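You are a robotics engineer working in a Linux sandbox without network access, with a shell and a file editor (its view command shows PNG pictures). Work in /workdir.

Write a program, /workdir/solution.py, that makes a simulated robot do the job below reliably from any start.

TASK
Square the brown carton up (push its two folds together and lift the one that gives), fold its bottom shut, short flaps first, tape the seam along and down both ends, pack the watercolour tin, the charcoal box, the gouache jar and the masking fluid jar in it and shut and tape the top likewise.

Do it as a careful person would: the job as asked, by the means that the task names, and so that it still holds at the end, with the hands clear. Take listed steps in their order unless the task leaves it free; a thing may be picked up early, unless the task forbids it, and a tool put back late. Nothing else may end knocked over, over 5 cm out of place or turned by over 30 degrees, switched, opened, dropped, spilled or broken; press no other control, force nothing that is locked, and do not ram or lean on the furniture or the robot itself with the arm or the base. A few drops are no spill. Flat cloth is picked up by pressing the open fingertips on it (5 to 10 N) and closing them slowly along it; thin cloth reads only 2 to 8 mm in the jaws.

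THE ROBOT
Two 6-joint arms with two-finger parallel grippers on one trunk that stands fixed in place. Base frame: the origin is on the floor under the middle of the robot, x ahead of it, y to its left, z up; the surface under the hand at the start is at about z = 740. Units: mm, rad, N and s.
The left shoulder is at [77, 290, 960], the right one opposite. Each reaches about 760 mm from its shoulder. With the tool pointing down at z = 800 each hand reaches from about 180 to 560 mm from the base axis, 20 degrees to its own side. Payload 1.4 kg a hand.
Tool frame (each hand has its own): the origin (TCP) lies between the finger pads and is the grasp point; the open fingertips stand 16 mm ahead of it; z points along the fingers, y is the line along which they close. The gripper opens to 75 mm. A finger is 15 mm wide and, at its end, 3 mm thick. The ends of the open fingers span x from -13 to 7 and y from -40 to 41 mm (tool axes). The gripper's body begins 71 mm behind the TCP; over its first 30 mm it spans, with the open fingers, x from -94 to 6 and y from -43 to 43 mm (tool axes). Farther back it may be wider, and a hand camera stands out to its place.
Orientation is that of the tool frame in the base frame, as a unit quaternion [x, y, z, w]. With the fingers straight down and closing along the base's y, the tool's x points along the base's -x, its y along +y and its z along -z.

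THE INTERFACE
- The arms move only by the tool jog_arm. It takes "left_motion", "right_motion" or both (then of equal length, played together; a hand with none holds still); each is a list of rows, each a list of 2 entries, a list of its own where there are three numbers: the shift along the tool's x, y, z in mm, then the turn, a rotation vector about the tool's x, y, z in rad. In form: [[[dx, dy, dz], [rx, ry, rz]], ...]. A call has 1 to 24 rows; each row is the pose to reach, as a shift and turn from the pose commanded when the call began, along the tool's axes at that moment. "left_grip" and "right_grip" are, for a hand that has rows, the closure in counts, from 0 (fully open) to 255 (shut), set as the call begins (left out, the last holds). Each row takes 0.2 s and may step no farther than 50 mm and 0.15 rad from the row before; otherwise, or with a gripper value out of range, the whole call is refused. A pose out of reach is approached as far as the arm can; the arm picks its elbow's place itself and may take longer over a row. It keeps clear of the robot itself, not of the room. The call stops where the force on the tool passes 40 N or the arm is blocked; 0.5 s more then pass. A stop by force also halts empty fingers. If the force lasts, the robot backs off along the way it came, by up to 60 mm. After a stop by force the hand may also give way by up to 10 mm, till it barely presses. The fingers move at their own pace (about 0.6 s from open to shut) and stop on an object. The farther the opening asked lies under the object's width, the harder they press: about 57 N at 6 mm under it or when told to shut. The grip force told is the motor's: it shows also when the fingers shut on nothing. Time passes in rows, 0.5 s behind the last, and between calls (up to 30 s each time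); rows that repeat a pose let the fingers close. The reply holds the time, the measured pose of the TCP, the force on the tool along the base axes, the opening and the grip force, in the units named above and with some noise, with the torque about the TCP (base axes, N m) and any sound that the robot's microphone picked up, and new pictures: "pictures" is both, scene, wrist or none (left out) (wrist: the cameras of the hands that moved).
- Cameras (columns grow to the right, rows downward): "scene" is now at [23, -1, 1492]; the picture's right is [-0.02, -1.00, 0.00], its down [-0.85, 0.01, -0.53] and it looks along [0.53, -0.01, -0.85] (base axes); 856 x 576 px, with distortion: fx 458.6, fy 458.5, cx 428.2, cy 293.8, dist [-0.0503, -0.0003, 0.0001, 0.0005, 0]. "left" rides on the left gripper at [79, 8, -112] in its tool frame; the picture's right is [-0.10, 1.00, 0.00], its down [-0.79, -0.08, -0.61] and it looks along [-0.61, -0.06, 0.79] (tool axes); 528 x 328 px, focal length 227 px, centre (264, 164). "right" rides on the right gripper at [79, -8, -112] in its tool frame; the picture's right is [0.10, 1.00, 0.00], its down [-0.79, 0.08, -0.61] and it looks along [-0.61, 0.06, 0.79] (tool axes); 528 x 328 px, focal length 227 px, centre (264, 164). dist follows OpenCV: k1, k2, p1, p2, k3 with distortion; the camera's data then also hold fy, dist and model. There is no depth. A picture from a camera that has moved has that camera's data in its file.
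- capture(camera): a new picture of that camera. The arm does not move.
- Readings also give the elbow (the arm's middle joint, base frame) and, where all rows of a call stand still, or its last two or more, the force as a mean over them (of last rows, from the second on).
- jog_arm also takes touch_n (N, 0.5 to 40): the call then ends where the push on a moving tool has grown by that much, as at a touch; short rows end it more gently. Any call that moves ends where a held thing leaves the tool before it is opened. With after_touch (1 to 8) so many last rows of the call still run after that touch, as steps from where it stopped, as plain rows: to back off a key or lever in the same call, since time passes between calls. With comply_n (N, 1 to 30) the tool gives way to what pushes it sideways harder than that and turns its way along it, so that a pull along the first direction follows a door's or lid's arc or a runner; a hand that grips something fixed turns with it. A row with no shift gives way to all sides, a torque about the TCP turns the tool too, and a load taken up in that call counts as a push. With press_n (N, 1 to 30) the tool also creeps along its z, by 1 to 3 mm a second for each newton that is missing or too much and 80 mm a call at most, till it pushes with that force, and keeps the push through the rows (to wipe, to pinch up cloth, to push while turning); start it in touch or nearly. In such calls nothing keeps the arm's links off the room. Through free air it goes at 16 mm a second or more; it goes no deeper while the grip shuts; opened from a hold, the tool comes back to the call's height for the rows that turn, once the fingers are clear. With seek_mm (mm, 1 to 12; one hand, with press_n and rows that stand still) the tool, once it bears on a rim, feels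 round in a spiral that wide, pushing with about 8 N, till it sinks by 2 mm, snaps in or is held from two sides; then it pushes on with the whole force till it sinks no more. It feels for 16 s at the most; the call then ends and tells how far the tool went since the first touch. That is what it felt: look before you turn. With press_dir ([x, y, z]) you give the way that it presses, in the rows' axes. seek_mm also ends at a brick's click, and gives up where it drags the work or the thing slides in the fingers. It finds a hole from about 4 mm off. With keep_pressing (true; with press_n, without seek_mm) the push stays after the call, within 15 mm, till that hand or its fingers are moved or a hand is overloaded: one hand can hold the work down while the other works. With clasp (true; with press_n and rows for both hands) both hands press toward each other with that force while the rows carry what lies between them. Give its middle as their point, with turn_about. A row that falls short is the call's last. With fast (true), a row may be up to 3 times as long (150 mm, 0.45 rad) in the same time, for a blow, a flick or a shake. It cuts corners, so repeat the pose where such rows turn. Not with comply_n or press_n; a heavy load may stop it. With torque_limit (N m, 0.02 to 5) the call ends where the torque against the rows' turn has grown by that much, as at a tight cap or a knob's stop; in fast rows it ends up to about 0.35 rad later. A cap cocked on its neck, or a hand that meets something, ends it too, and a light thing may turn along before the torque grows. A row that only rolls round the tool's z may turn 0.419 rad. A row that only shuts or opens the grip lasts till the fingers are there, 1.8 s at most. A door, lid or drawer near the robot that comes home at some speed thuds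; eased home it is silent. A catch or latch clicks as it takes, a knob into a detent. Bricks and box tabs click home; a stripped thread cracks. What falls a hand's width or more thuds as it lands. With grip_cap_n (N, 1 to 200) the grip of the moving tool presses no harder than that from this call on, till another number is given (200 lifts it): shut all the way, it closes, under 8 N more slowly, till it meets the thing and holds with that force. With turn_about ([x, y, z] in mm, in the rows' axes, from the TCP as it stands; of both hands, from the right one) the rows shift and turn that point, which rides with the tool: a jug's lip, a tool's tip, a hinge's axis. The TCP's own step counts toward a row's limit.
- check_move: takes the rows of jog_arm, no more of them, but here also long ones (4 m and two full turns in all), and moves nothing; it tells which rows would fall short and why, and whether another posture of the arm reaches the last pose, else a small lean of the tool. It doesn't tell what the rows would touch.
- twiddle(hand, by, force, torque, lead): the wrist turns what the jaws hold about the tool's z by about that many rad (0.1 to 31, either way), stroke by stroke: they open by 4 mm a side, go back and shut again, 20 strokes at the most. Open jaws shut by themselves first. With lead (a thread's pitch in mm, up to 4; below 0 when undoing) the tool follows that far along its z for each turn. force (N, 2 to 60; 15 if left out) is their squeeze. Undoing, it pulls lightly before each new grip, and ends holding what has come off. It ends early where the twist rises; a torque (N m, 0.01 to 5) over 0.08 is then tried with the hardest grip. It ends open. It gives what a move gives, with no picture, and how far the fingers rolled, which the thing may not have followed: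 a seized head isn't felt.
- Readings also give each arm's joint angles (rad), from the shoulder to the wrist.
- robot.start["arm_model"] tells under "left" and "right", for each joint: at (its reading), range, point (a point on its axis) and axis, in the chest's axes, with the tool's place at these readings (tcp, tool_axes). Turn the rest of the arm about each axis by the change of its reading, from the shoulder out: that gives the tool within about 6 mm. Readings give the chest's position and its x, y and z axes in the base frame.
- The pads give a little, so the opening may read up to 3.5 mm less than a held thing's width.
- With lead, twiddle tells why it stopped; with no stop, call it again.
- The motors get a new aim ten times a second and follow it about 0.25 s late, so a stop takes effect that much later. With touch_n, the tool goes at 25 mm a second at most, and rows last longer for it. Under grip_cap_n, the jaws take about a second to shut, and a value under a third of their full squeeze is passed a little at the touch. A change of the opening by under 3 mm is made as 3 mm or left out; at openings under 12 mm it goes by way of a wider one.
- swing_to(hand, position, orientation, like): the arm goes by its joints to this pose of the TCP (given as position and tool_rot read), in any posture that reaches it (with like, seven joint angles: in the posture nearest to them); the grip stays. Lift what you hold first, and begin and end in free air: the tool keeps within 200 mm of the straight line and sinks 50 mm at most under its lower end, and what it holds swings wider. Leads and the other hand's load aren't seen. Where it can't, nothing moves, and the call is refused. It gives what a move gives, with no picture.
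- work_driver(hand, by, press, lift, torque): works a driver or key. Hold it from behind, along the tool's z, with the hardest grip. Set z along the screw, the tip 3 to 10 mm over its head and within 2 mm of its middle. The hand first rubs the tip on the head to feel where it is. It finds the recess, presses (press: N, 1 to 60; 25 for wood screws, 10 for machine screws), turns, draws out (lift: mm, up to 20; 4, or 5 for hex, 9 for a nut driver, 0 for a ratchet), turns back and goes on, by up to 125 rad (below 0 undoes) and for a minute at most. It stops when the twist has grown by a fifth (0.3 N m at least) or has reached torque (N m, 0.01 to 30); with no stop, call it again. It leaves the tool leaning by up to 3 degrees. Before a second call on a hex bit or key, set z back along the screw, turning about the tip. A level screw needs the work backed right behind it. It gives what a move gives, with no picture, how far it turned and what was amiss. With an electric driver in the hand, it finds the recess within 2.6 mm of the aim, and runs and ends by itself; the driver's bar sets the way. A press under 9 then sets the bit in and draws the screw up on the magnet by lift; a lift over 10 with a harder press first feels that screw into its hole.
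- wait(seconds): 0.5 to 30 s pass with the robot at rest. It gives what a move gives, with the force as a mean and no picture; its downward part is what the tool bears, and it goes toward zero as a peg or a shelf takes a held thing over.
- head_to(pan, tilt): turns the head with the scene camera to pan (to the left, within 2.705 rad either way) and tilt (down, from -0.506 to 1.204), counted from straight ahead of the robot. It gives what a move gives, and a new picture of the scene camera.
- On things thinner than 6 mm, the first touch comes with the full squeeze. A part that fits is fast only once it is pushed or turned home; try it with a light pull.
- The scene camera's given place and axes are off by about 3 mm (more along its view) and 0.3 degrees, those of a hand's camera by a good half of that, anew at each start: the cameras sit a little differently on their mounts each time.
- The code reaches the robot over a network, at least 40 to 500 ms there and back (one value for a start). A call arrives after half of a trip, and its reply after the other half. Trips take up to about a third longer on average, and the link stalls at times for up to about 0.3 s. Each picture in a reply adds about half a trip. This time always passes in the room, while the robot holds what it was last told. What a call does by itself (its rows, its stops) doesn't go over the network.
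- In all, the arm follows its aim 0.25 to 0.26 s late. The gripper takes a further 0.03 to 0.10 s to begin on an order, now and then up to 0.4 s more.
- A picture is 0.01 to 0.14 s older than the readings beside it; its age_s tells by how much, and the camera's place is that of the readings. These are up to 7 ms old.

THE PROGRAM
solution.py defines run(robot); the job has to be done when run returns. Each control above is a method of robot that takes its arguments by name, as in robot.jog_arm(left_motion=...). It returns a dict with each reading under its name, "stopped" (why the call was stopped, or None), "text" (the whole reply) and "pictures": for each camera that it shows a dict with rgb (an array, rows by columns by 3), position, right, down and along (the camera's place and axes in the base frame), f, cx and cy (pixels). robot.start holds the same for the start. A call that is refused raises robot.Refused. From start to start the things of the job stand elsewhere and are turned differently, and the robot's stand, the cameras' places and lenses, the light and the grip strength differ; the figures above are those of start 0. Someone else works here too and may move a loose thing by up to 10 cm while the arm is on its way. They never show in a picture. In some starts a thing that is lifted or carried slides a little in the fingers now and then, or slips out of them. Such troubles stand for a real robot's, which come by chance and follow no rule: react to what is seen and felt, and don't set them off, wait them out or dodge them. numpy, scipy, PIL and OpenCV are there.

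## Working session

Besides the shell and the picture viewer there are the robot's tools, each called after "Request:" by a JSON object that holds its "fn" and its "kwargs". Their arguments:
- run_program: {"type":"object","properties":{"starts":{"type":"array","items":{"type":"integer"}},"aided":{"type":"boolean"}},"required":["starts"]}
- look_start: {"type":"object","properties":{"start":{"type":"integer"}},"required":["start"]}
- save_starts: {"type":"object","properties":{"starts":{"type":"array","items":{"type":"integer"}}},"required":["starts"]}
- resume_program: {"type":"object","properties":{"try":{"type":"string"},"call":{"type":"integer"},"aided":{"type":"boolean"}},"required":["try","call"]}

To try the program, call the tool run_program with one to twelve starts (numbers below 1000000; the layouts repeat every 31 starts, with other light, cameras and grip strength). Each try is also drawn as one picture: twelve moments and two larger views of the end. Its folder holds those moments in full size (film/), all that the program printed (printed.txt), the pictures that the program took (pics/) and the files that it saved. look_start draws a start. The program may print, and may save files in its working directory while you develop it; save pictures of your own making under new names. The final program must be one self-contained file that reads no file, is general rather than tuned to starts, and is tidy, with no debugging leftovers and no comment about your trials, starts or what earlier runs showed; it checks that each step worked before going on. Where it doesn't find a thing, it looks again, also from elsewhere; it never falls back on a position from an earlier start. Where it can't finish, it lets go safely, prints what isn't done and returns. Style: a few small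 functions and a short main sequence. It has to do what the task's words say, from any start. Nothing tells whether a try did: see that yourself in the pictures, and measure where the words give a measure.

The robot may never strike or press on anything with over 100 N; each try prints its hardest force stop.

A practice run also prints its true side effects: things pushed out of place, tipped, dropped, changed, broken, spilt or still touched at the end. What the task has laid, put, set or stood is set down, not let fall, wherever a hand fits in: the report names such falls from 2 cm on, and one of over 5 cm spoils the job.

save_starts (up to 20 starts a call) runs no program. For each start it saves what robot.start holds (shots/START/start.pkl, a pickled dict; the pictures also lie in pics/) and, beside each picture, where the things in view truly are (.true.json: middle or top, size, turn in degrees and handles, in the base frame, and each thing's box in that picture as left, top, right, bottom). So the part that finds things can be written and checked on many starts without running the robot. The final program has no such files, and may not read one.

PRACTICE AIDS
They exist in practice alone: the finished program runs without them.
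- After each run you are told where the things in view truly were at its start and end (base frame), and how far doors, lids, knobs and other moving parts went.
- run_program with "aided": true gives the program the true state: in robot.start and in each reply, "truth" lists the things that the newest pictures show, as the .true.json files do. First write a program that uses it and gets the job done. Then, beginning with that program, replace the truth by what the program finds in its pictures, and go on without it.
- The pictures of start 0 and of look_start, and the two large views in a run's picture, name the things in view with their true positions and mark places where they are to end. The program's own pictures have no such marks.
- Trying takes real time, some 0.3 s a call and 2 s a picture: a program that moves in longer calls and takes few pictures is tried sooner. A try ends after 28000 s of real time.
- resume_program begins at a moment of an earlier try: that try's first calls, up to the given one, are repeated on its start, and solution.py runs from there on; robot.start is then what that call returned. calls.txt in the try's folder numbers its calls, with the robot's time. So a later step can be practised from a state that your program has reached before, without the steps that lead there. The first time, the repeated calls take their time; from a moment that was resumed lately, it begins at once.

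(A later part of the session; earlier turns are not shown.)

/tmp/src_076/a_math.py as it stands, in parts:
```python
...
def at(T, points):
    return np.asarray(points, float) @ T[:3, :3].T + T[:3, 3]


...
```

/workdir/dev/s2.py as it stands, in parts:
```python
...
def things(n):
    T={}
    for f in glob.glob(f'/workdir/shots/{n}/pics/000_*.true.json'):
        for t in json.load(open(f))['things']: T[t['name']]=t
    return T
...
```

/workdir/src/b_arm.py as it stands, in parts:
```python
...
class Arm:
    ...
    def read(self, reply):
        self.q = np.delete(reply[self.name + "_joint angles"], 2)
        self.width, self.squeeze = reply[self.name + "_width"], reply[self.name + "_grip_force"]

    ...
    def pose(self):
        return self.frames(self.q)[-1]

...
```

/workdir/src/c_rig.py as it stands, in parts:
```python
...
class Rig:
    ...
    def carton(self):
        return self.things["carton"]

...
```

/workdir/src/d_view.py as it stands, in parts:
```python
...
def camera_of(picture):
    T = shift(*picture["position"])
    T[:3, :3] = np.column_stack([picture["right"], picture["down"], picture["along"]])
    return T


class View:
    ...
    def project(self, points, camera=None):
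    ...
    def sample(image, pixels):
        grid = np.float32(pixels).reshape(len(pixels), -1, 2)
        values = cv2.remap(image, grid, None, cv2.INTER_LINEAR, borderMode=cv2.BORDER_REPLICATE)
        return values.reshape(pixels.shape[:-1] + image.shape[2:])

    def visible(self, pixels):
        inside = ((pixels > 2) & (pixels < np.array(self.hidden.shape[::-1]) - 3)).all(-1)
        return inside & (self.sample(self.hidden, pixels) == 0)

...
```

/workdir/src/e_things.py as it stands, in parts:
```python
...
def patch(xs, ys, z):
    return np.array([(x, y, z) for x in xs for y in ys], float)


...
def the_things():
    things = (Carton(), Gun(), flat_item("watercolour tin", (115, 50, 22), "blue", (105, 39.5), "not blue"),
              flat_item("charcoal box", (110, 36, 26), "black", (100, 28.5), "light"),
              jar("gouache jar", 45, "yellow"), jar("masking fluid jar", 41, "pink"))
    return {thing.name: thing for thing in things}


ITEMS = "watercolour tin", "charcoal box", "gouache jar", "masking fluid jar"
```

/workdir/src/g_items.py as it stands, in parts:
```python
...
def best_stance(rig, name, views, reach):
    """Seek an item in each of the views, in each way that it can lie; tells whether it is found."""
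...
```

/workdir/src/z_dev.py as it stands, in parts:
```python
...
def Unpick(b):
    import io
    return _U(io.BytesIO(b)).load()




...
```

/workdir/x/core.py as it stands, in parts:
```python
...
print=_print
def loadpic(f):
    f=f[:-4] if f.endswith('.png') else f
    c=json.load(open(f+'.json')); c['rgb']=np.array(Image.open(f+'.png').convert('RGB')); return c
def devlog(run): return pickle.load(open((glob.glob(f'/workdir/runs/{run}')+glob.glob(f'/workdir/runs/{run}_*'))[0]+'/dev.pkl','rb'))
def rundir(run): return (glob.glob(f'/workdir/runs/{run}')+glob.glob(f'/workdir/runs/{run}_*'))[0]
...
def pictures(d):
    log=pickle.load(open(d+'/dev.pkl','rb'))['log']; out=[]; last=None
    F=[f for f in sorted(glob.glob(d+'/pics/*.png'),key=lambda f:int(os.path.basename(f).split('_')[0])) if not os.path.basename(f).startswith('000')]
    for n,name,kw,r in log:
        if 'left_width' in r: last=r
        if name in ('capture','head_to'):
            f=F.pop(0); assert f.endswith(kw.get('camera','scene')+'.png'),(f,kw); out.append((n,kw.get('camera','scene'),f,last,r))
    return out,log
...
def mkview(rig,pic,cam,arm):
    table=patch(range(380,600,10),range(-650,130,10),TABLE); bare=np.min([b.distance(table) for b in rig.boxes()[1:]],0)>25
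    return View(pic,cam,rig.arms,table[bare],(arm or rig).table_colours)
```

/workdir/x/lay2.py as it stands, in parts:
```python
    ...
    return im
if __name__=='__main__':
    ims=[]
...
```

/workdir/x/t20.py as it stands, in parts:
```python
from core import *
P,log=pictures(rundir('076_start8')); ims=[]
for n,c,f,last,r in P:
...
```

```bash
cd /workdir/x; cat > t22.py <<'E'
# colour counts inside the carton from right-wrist pictures at over_flap; and stance recognition on 076_start8
import core
from core import *
def restore(run,tag):
    D=devlog(run); rig,_=Unpick(D['snaps'][tag][1]); new=the_things()
    for k,t in rig.things.items(): new[k].state,new[k].level=t.state,t.level
    rig.things=new; rig.table_colours=[]
    for a in rig.arms: a.table_colours=[]
    return rig,D
def view(rig,c,f,last):
    for a in rig.arms: a.read(last)
    arm={'left':rig.left,'right':rig.right}.get(c); pic=loadpic(f)
    return mkview(rig,pic,arm.pose@arm.camera if arm else camera_of(pic)@rig.head,arm)
def warm(rig,run,P):
    r0,_=restore(run,'1')
    for n,c,f,last,r in P[:14]:
        if n>2: view(r0,c,f,last)
    rig.table_colours=r0.table_colours
    for a,b in zip(rig.arms,r0.arms): a.table_colours=b.table_colours
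if __name__=='__main__':
  for run in ('076_start3','076_start19','076_start22'):
    rig,D=restore(run,'12'); P,log=pictures(rundir(run)); warm(rig,run,P)
    for k in range(11,15):
        a,b=D['snaps'][str(k)][0],D['snaps'][str(k+1)][0]
        n,c,f,last,r=[p for p in P if a<p[0]<=b and p[1]=='right'][-1]
        v=view(rig,c,f,last); px=v.project(at(rig.carton.frame,patch(range(-62,63,2),range(-92,93,2),30)))
        print(run,k,{h:int(((v.sample(v.colours[h],px)>0.7)&v.visible(px)).sum()) for h in ('blue','black','yellow','pink')},v.visible(px).mean().round(2))
  run='076_start8'; rig,D=restore(run,'11'); P,log=pictures(rundir(run)); warm(rig,run,P); core.spy=lambda r,t,v:print(t,v)
  V={n:view(rig,c,f,last) for n,c,f,last,r in P if n in (415,416,424,427,418)}; print(list(V))
  it=rig.things[ITEMS[0]]; it.state[:2]=509,18
  best_stance(rig,ITEMS[0],[V[415]],300); best_stance(rig,ITEMS[0],[V[415],V[424],V[427]],120)
E
python3 t22.py 2>&1 | sed 's/np.float64//g'
```

```text
076_start3 11 {'blue': 4, 'black': 282, 'yellow': 0, 'pink': 49} 0.86
076_start3 12 {'blue': 108, 'black': 518, 'yellow': 0, 'pink': 25} 0.79
076_start3 13 {'blue': 32, 'black': 637, 'yellow': 506, 'pink': 97} 0.9
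076_start3 14 {'blue': 102, 'black': 459, 'yellow': 530, 'pink': 642} 0.87
076_start19 11 {'blue': 37, 'black': 369, 'yellow': 0, 'pink': 88} 0.86
076_start19 12 {'blue': 52, 'black': 202, 'yellow': 0, 'pink': 42} 0.79
076_start19 13 {'blue': 52, 'black': 453, 'yellow': 540, 'pink': 35} 0.92
076_start19 14 {'blue': 70, 'black': 171, 'yellow': 498, 'pink': 644} 0.86
076_start22 11 {'blue': 15, 'black': 204, 'yellow': 0, 'pink': 8} 0.84
076_start22 12 {'blue': 71, 'black': 374, 'yellow': 0, 'pink': 26} 0.79
076_start22 13 {'blue': 36, 'black': 448, 'yellow': 444, 'pink': 4} 0.89
076_start22 14 {'blue': 72, 'black': 269, 'yellow': 458, 'pink': 595} 0.87
[415, 416, 418, 424, 427]
stance ('watercolour tin', [0.0, 0, 0], 0, array([509.,  18.,   5.]))
stance ('watercolour tin', [0.0, 0.0, 0.0, 0, 0, 0, 0, 0, 0], 0, array([509.,  18.,   5.]))
```

```bash
cd /workdir; wc -l src/*.py; ls x; ls runs | tail -15
```

```text
  148 src/a_math.py
  178 src/b_arm.py
  156 src/c_rig.py
  189 src/d_view.py
  150 src/e_things.py
  177 src/f_find.py
  275 src/g_items.py
  117 src/h_square.py
  107 src/i_turn.py
  136 src/j_flaps.py
  142 src/k_tape.py
   69 src/l_pack.py
   85 src/y_main.py
  156 src/z_dev.py
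 2085 total
a.png
all.py
all2.py
b1.py
cal.pkl
core.py
dry.py
dry2.py
dry3.py
dryall.sh
e1.py
e2.py
e3.py
e4.py
ed.py
f1.py
f2.py
lay.pkl
lay.py
lay2.py
lg.py
t1.py
t10.py
t11.py
t12.py
t13.py
t14.py
t15.py
t16.py
t17.py
t18.py
t19.py
t2.py
t20.py
t21.py
t22.py
t3.py
t4.py
t5.py
t6.py
t7.py
t8.py
t9.py
v1.py
v2.py
v3.py
x1.py
x2.py
x3.py
x4.py
074_start22
074_start27
074_start3
074_start8
075_start11
076_start1
076_start11
076_start12
076_start14
076_start19
076_start22
076_start25
076_start27
076_start3
076_start8
```

```bash
cd /workdir/src; cat a_math.py b_arm.py c_rig.py
```

```text
import contextlib
import itertools

import cv2
import numpy as np
from scipy.spatial.transform import Rotation

TABLE = 740.0
X, Y, UP = np.eye(3)


class Trouble(Exception):
    """A step did not go as it should."""


# ---------------------------------------------------------------- poses (4 x 4, mm)

def unit(v):
    return np.asarray(v, float) / np.linalg.norm(v)


def shift(x=0.0, y=0.0, z=0.0):
    T = np.eye(4)
    T[:3, 3] = x, y, z
    return T


def spin(axis, angle):
    """Turn about a coordinate axis, in rad; an array of angles gives an array of poses."""
    c, s = np.cos(angle), np.sin(angle)
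    i, j = (axis + 1) % 3, (axis + 2) % 3
    T = np.zeros(np.shape(angle) + (4, 4))
    T[..., axis, axis] = T[..., 3, 3] = 1
    T[..., i, i] = T[..., j, j] = c
    T[..., j, i], T[..., i, j] = s, -s
    return T


def Rx(degrees):
    return spin(0, np.radians(degrees))


def Ry(degrees):
    return spin(1, np.radians(degrees))


def Rz(degrees):
    return spin(2, np.radians(degrees))


def sin(degrees):
    return np.sin(np.radians(degrees))


def cos(degrees):
    return np.cos(np.radians(degrees))


def turn(vector):
    T = np.eye(4)
    T[:3, :3] = Rotation.from_rotvec(vector).as_matrix()
    return T


def turn_of(T):
    return Rotation.from_matrix(T[:3, :3]).as_rotvec()


def pointing(z, x=None, y=None):
    """Orientation with the given z axis, and its x (or y) axis as near as can be to the given one."""
    z = unit(z)
    x = np.cross(y, z) if x is None else np.asarray(x, float)
    x = unit(x - z * (x @ z))
    T = np.eye(4)
    T[:3, :3] = np.column_stack([x, np.cross(z, x), z])
    return T


def heading(azimuth, pitch):
    """Direction with this azimuth, pitched down."""
    return np.array([cos(pitch) * cos(azimuth), cos(pitch) * sin(azimuth), -sin(pitch)])


def lean(ahead, left, x=-X):
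    """Orientation that points down, and by these angles ahead and to the left."""
    return pointing([sin(ahead) / cos(ahead), sin(left) / cos(left), -1], x=x)


def fingertip(frame, point, orientation, contact=(0, 0, 16)):
    """The tool's pose that puts a point of the fingers at a point of a frame."""
    return frame @ shift(*point) @ orientation @ shift(*np.negative(contact))


def at(T, points):
    return np.asarray(points, float) @ T[:3, :3].T + T[:3, 3]


def inv(T):
    return np.linalg.inv(T)


def up(T, height):
    return shift(z=height) @ T


def blend(A, B, s):
    T = A @ turn(s * turn_of(inv(A) @ B))
    T[:3, 3] = A[:3, 3] + s * (B[:3, 3] - A[:3, 3])
    return T


def apart(A, B):
    """Distance (mm) and angle (rad) between two poses."""
    return np.linalg.norm(A[:3, 3] - B[:3, 3]), np.linalg.norm(turn_of(inv(A) @ B))


def near(A, B, distance, angle):
    return max(np.divide(apart(A, B), (distance, angle))) < 1


def spot(x, y, yaw=0.0):
    """A frame on the table."""
    return shift(x, y, TABLE) @ Rz(yaw)


def yaw_of(T):
    return np.degrees(np.arctan2(T[1, 0], T[0, 0]))


def wrap(angle, period=360):
    return (angle + period / 2) % period - period / 2


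class Box:
    """A block given by a frame and its extent along that frame's axes."""

    def __init__(self, frame, xs, ys, zs):
        self.frame, self.span = frame, np.sort([xs, ys, zs]).astype(float)

    def corners(self):
        return at(self.frame, list(itertools.product(*self.span)))

    def distance(self, points):
        local = (points - self.frame[:3, 3]) @ self.frame[:3, :3]
        out = np.maximum(self.span[:, 0] - local, local - self.span[:, 1])
        return np.linalg.norm(np.maximum(out, 0), axis=-1) + np.minimum(out.max(-1), 0)


# ---------------------------------------------------------------- the arms

LIMITS = np.array([[-2.583, 3.019], [-1.535, 2.059], [0.3, 3.054], [-1.535, 1.535], [0.035, 3.106], [-2.059, 2.059]])
STRAIGHT = np.arctan2(60, 245)
STIFFNESS = np.array([80, 80, 80, 10, 10, 10.0])
FRICTION = np.array([5, 20, 14, 11, 9, 10]) * 1e-3
TIP = np.array([0, 0, 14.0])
ASIDE = np.array([-1.05, 0.15, 1.55, 1.2, 1.571, 0.0])


def links(side, q):
    """Frames of the six joints and of the tool. side is +1 for the left arm, -1 for the right."""
    q = np.moveaxis(np.asarray(q, float), -1, 0)
    steps = [shift(60, 300 * side, 960) @ spin(2, -side * q[0]), shift(20) @ spin(1, q[1]),
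             shift(z=264) @ spin(1, q[2] - np.pi / 2), shift(245, 0, 60) @ spin(1, q[3]),
             shift(74) @ spin(2, side * (q[4] - np.pi / 2)), spin(0, -side * q[5]), Ry(90) @ shift(44, 0, 166.3)]
    return list(itertools.accumulate(steps, np.matmul))


def joints(side, T):
    """Joint angles for a tool pose. Where the arm is too short, its elbow bends backward by 0.01 rad for each mm."""
    wrist = at(T, [-44, 0, -166.3]) - [60, 300 * side, 960]
    yaw = np.arctan2(wrist[1], wrist[0])
    M = spin(2, -yaw) @ T @ Ry(-90)
    swing, pitch = np.arcsin(np.clip(M[1, 0], -1, 1)), np.arctan2(-M[2, 0], M[0, 0])
    N = spin(2, -swing) @ spin(1, -pitch) @ M
    r, h = np.hypot(*wrist[:2]) - 20 - 74 * np.cos(pitch), wrist[2] + 74 * np.sin(pitch)
    fore = np.hypot(245, 60)
    c = (r * r + h * h - 264 ** 2 - fore ** 2) / (2 * 264 * fore)
    bend = np.arccos(max(c, -1)) if c < 1 else (264 + fore - np.hypot(r, h)) / 100
    q1 = np.arctan2(r, h) - np.arctan2(fore * np.sin(bend), 264 + fore * np.cos(bend))
    q2 = bend + STRAIGHT
    return np.array([-side * yaw, q1, q2, pitch - q1 - q2 + np.pi / 2, np.pi / 2 + side * swing,
                     -side * np.arctan2(N[2, 1], N[1, 1])])


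def torques(side, q, force, point):
    """Joint torques (N m) that go with a force at a point given in the tool's frame."""
    frames = links(side, q)
    axes = [-side * UP, Y, Y, Y, side * UP, -side * X]
    where = at(frames[-1], point)
    return np.array([F[:3, :3] @ a @ np.cross(where - F[:3, 3], force) for F, a in zip(frames, axes)]) / 1000


class Arm:
    """One arm: maps true poses to commands, allowing for its calibration, friction and softness."""

    def __init__(self, name):
        self.name, self.side = name, 1 if name == "left" else -1
        self.offset, self.base = np.zeros(6), np.eye(4)
        self.camera, self.table_colours = None, []
        self.held, self.grasp, self.barred = None, np.eye(4), []

    def read(self, reply):
        self.q = np.delete(reply[self.name + "_joint angles"], 2)
        self.width, self.squeeze = reply[self.name + "_width"], reply[self.name + "_grip_force"]

    def anchor(self):
        """Take the measured pose as the commanded one, as the robot does after a stop."""
        self.command = links(self.side, self.q)[-1]

    def rest(self):
        """Give up the goal and the push, and go on from where the hand is."""
        self.want, self.goal, self.point = self.q, self.pose, TIP
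        self.sense, self.bias, self.push = np.zeros(6), np.zeros(6), np.zeros(3)

    def frames(self, q):
        return [self.base @ F for F in links(self.side, q + self.offset)]

    @property
    def pose(self):
        return self.frames(self.q)[-1]

    def solve(self, T):
        return joints(self.side, inv(self.base) @ T) - self.offset

    def slack(self, T):
        """How far a pose keeps from the joints' limits (rad) and from full stretch (dm); negative if out of reach."""
        q = self.solve(T)
        bend, above = q[2] + self.offset[2] - STRAIGHT, q - LIMITS[:, 0]
        above[2] = 0.02 + (5.16 * (1 - np.cos(bend / 2)) if bend > 0 else bend)
        return min(above.min(), (LIMITS[:, 1] - q).min())

    def eased(self, T):
        """The pose, turned about the fingertips as little as it takes to bring it within reach."""
        axes = [unit(axis) for axis in itertools.product((-1, 0, 1), repeat=3) if any(axis)]
        for _ in range(8):
            if self.slack(T) > 0.03:
                break
            T = max((T @ shift(*TIP) @ turn(0.05 * axis) @ shift(*-TIP) for axis in axes), key=self.slack)
        return T

    def aim(self, T):
        """The pose to command next so that the tool gets to T, pushing as told."""
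        if self.slack(T) < -0.06:
            raise Trouble(f"the {self.name} hand can't reach {T[:3, 3].round()}")
        q = self.solve(T)
        self.sense = np.clip(self.sense + (q - self.want) / 0.003, -1, 1)
        self.bias = self.bias * np.exp(-np.abs(q - self.want) / 0.15)
        self.want, self.goal = q, T
        torque = torques(self.side, q, self.push, self.point)
        if self.held:
            torque += torques(self.side, q, self.held.weight * UP, at(inv(self.grasp), self.held.middle))
        q = q + self.bias + FRICTION * self.sense + torque / STIFFNESS
        q = np.clip(q, LIMITS[:, 0] + 0.004, LIMITS[:, 1] - 0.004)
        return links(self.side, q)[-1]

    def correct(self):
        error = self.want - self.q
        large = np.abs(error) > np.array([2, 2, 2, 4, 4, 6]) * 1e-3
        self.sense = np.where(large, np.sign(error), self.sense)
        self.bias = self.bias + error * large

    def balls(self, q):
        """Centres and radii of balls that cover the arm, the hand and its load."""
        w, s = self.width / 2, self.side
        finger = [(-3, w + 3, 8, 10), (-9, w + 6, -12, 16), (-18, w + 9, -36, 24), (-18, w + 6, -64, 26),
                  (-64, w + 6, -68, 28), (-72, 22, -80, 24)]
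        hand = finger + [(x, -y, z, r) for x, y, z, r in finger]
        hand += [(*at(inv(self.grasp), ball[:3]), ball[3]) for ball in (self.held.bulk if self.held else [])]
        hand += [(-44, 0, -115, 35), (-44, 0, -165, 35), (10, 0, -108, 16), (45, 0, -114, 16), (90, 8 * s, -120, 23)]
        parts = {1: [(0, 0, z, 45) for z in (0, 70, 140, 200, 264)],
                 2: [(x, 0, 60, 42) for x in (30, 90, 145, 195, 245)],
                 3: [(74, 0, 66, 42), (20, 0, 50, 36)], 6: hand}
        frames = self.frames(q)
        centres = [np.array(b)[:, :3] @ np.swapaxes(frames[i][..., :3, :3], -1, -2) + frames[i][..., None, :3, 3]
                   for i, b in parts.items()]
        return np.concatenate(centres, -2), np.concatenate([np.array(b)[:, 3] for b in parts.values()])

    def clearance(self, q, boxes, other=None, other_q=None):
        """Least distance from the boxes and from the other arm, for each of the postures."""
        centres, radii = self.balls(q)
        gaps = [(box.distance(centres[..., 3:, :]) - radii[3:]).min(-1) for box in boxes]
        if other:
            theirs, sizes = other.balls(other.q if other_q is None else other_q)
            between = np.linalg.norm(centres[..., :, None, :] - theirs[..., None, :, :], axis=-1)
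            gaps.append((between - radii[:, None] - sizes).min((-1, -2)))
        return np.min(gaps, 0)


def line(postures, step=0.05):
    """Closely spaced postures along straight lines through the given ones."""
    legs = [np.linspace(a, b, 2 + int(np.abs((b - a) * [1.5, 1.5, 1.5, 1, 1, 0.6]).max() / step))[1:]
            for a, b in zip(postures, postures[1:])]
    return np.vstack([postures[0], *legs])


def plan(arm, goal, boxes, other, margin=22):
    """A way in joint space that keeps clear of the boxes and the other arm."""
    start = arm.want
    ends = arm.clearance(np.array([start, goal]), boxes, other)

    def free(way):
        q = line(way)
        need = np.minimum(margin, np.minimum(ends[0] - 2 + 25 * np.linalg.norm(q - start, axis=1),
                                             ends[1] - 2 + 25 * np.linalg.norm(q - goal, axis=1)))
        return all((arm.clearance(q[k], boxes, other) >= need[k]).all() for k in (np.s_[2::5], np.s_[:]))

    def retreats(q):
        T = arm.frames(q)[-1]
        poses = [up(T @ shift(z=-back), rise) for back, rise in ((0, 30), (0, 60), (60, 0), (40, 80), (0, 140))]
        return [[]] + [[arm.solve(P)] for P in poses if arm.slack(P) > 0]

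    def cost(way):
        highest = max(arm.frames(q)[-1][2, 3] for q in way) if arm.held else 0
        return np.linalg.norm(np.diff(way, axis=0), axis=1).sum() + highest / 60

    random = np.random.default_rng(0)
    middles = [[]] + [[np.clip(start + (goal - start) * random.random() + random.normal(0, spread, 6),
                               LIMITS[:, 0] + 0.1, LIMITS[:, 1] - 0.1)] for spread in np.linspace(0.1, 0.7, 60)]
    ways = [[start, *a, *m, *b, goal] for a in retreats(start) if free([start, *a, *a[:1], start])
            for b in retreats(goal) if free([goal, *b, *b[:1], goal]) for m in middles]
    for way in sorted(ways, key=cost):
        if free(way):
            return line(way)
    raise Trouble(f"no free way for the {arm.name} hand")


# ---------------------------------------------------------------- moving

def spaced(ways, step, angle):
    """Fill in poses so that no hand's step is longer than given; all ways end up equally long."""
    count = max(map(len, ways.values()))
    ways = {arm: way + way[-1:] * (count - len(way)) for arm, way in ways.items()}
    rows = {arm: [] for arm in ways}
    for i in range(count - 1):
        parts = max(max(np.divide(apart(*way[i:i + 2]), (step, angle))) for way in ways.values())
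        parts = max(1, int(np.ceil(parts - 1e-6)))
        for arm, way in ways.items():
            rows[arm] += [blend(way[i], way[i + 1], (j + 1) / parts) for j in range(parts)]
    return rows


class Rig:
    """The robot with its two arms, and what is known of the room."""

    def __init__(self, robot):
        self.robot, self.heard = robot, []
        self.left, self.right = self.arms = Arm("left"), Arm("right")
        self.fixed = [Box(np.eye(4), (-100, 1500), (-1500, 1500), (0, TABLE)),
                      Box(np.eye(4), (-200, 160), (-215, 215), (0, 885)),
                      Box(np.eye(4), (-100, -10), (-70, 70), (0, 1600)),
                      *(Box(np.eye(4), (0, 115), (235 * side, 365 * side), (0, 1000)) for side in (1, -1))]
        self.things, self.head, self.table_colours = the_things(), np.eye(4), []
        self.front = self.left_edge = self.back = self.work = self.gun_home = None
        self.known = set()
        for arm in self.arms:
            arm.read(robot.start)
            arm.anchor()
            arm.rest()
            arm.camera = inv(arm.pose) @ camera_of(robot.start["pictures"][arm.name])

    @property
    def carton(self):
        return self.things["carton"]

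    @property
    def gun(self):
        return self.things["tape gun"]

    def both(self, value):
        """A value for each arm, given as a function of its side."""
        return {arm: value(arm.side) for arm in self.arms}

    def other(self, arm):
        return self.right if arm is self.left else self.left

    def boxes(self, but=()):
        return self.fixed + [box for name in sorted(self.known - set(but)) for box in self.things[name].boxes()]

    def call(self, control, **arguments):
        try:
            reply = getattr(self.robot, control)(**arguments)
        except self.robot.Refused as refusal:
            raise Trouble(f"a call was refused: {refusal}") from None
        self.heard += [sound.strip() for sound in (reply.get("heard") or "").split(",") if sound]
        if "left_width" in reply:
            for arm in self.arms:
                arm.read(reply)
        return reply

    def look(self, arm=None):
        """A view from a hand's camera, or from the head's."""
        name = arm.name if arm else "scene"
        picture = self.call("capture", camera=name)["pictures"][name]
        camera = arm.pose @ arm.camera if arm else camera_of(picture) @ self.head
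        table = patch(range(380, 600, 10), range(-650, 130, 10), TABLE)
        bare = np.min([box.distance(table) for box in self.boxes()[1:]], 0) > 25
        return View(picture, camera, self.arms, table[bare], (arm or self).table_colours)

    def send(self, commands, grips=None, cap=200):
        options = {}
        rows = spaced({arm: [arm.command] + way for arm, way in commands.items()}, 49, 0.148)
        for arm, width in (grips or {}).items():
            options.update({arm.name + "_grip": round(255 * (1 - width / 75)), "grip_cap_n": cap})
        for first in range(0, max(map(len, rows.values())), 24):
            for arm, way in rows.items():
                steps = [inv(arm.command) @ T for T in way[first:first + 24]]
                options[arm.name + "_motion"] = [[T[:3, 3].tolist(), turn_of(T).tolist()] for T in steps]
                arm.command = way[first:first + 24][-1]
            reply = self.call("jog_arm", **options)
            why = reply["stopped"] or next((key for key in reply if "out of reach" in key or "short" in key), None)
            if why:
                for arm in rows:
                    arm.anchor()
                if "blocked" in why and all(near(arm.pose, arm.goal, 16, 0.1) for arm in rows):
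                    return
                for arm in rows:
                    arm.barred += [arm.goal] * ("left the tool" not in why)
                raise Trouble(f"a move ended early: {why}")

    def move(self, ways, push=None, step=25, angle=0.09, hold=1, settle=0, **options):
        """Straight lines through the poses (one, or a list) of each arm, while its push goes over to the given one."""
        ways = spaced({arm: [arm.goal] + (way if isinstance(way, list) else [way]) for arm, way in ways.items()},
                      step, angle)
        changes = {arm: (push or {}).get(arm, arm.push) - arm.push for arm in ways}
        count = max(max(len(ways[arm]), int(np.linalg.norm(changes[arm]) / 4)) for arm in ways)
        commands = {arm: [] for arm in ways}
        for arm, way in ways.items():
            for T in way + way[-1:] * (count - len(way)):
                arm.push = arm.push + changes[arm] / count
                commands[arm].append(arm.aim(T))
        self.send({arm: way + way[-1:] * hold for arm, way in commands.items()}, **options)
        for _ in range(settle):
            for arm in ways:
                arm.correct()
            self.send({arm: [arm.aim(arm.goal)] * 2 for arm in ways})

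    def relax(self, ways, **options):
        """Move on, and stop pushing."""
        self.move(ways, dict.fromkeys(ways, np.zeros(3)), **options)

    def grip(self, widths, cap=200):
        """Open or shut the fingers; they press no harder than the cap (N)."""
        self.move({arm: arm.goal for arm in widths}, hold=3 if cap == 200 else 6, grips=widths, cap=cap)

    def travel(self, goals, grips=None, **options):
        """Go through free air to a pose or a posture for each arm, round whatever is in the way."""
        postures = {}
        for arm, goal in goals.items():
            if goal.ndim == 2 and arm.slack(goal) < -0.06:
                raise Trouble(f"the {arm.name} hand can't reach {goal[:3, 3].round()}")
            postures[arm] = arm.solve(goal) if goal.ndim == 2 else goal
            arm.push, arm.width = np.zeros(3), max(arm.width, (grips or {}).get(arm, 0))
        if len(goals) == 2:
            ways = {arm: plan(arm, q, self.boxes(), None) for arm, q in postures.items()}
            count = max(map(len, ways.values()))
            ways = {arm: way[np.linspace(0, len(way) - 1, count).round().astype(int)] for arm, way in ways.items()}
            gaps = self.left.clearance(ways[self.left], [], self.right, ways[self.right])
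            if gaps.min() >= min(22, gaps[0] - 2, gaps[-1] - 2):
                return self.follow(ways, grips=grips, **options)
        for arm in sorted(goals, key=lambda a: -a.clearance(postures[a], [], self.other(a))):
            grip = {arm: grips[arm]} if arm in (grips or {}) else None
            self.follow({arm: plan(arm, postures[arm], self.boxes(), self.other(arm))}, grips=grip, **options)

    def stand_aside(self):
        if any(np.abs(arm.want - ASIDE).max() > 0.05 for arm in self.arms):
            self.travel({arm: ASIDE for arm in self.arms})

    def confirm(self, arm):
        """Tell the robot outright which pose is commanded, since rows only count from there."""
        self.call("swing_to", hand=arm.name, position=arm.command[:3, 3].tolist(),
                  orientation=Rotation.from_matrix(arm.command[:3, :3]).as_quat().tolist(),
                  like=np.insert(arm.q, 2, 0).tolist())

    def follow(self, ways, **options):
        poses = {arm: arm.frames(way)[-1] for arm, way in ways.items()}
        count, kept = max(map(len, ways.values())), [0]
        for i in range(1, count - 1):
            if any(max(np.divide(apart(way[kept[-1]], way[i + 1]), (44, 0.13))) > 1 for way in poses.values()):
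                kept.append(i)
        self.move({arm: list(way[kept[1:] + [-1]]) for arm, way in poses.items()}, None, 46, 0.14, **options)
```

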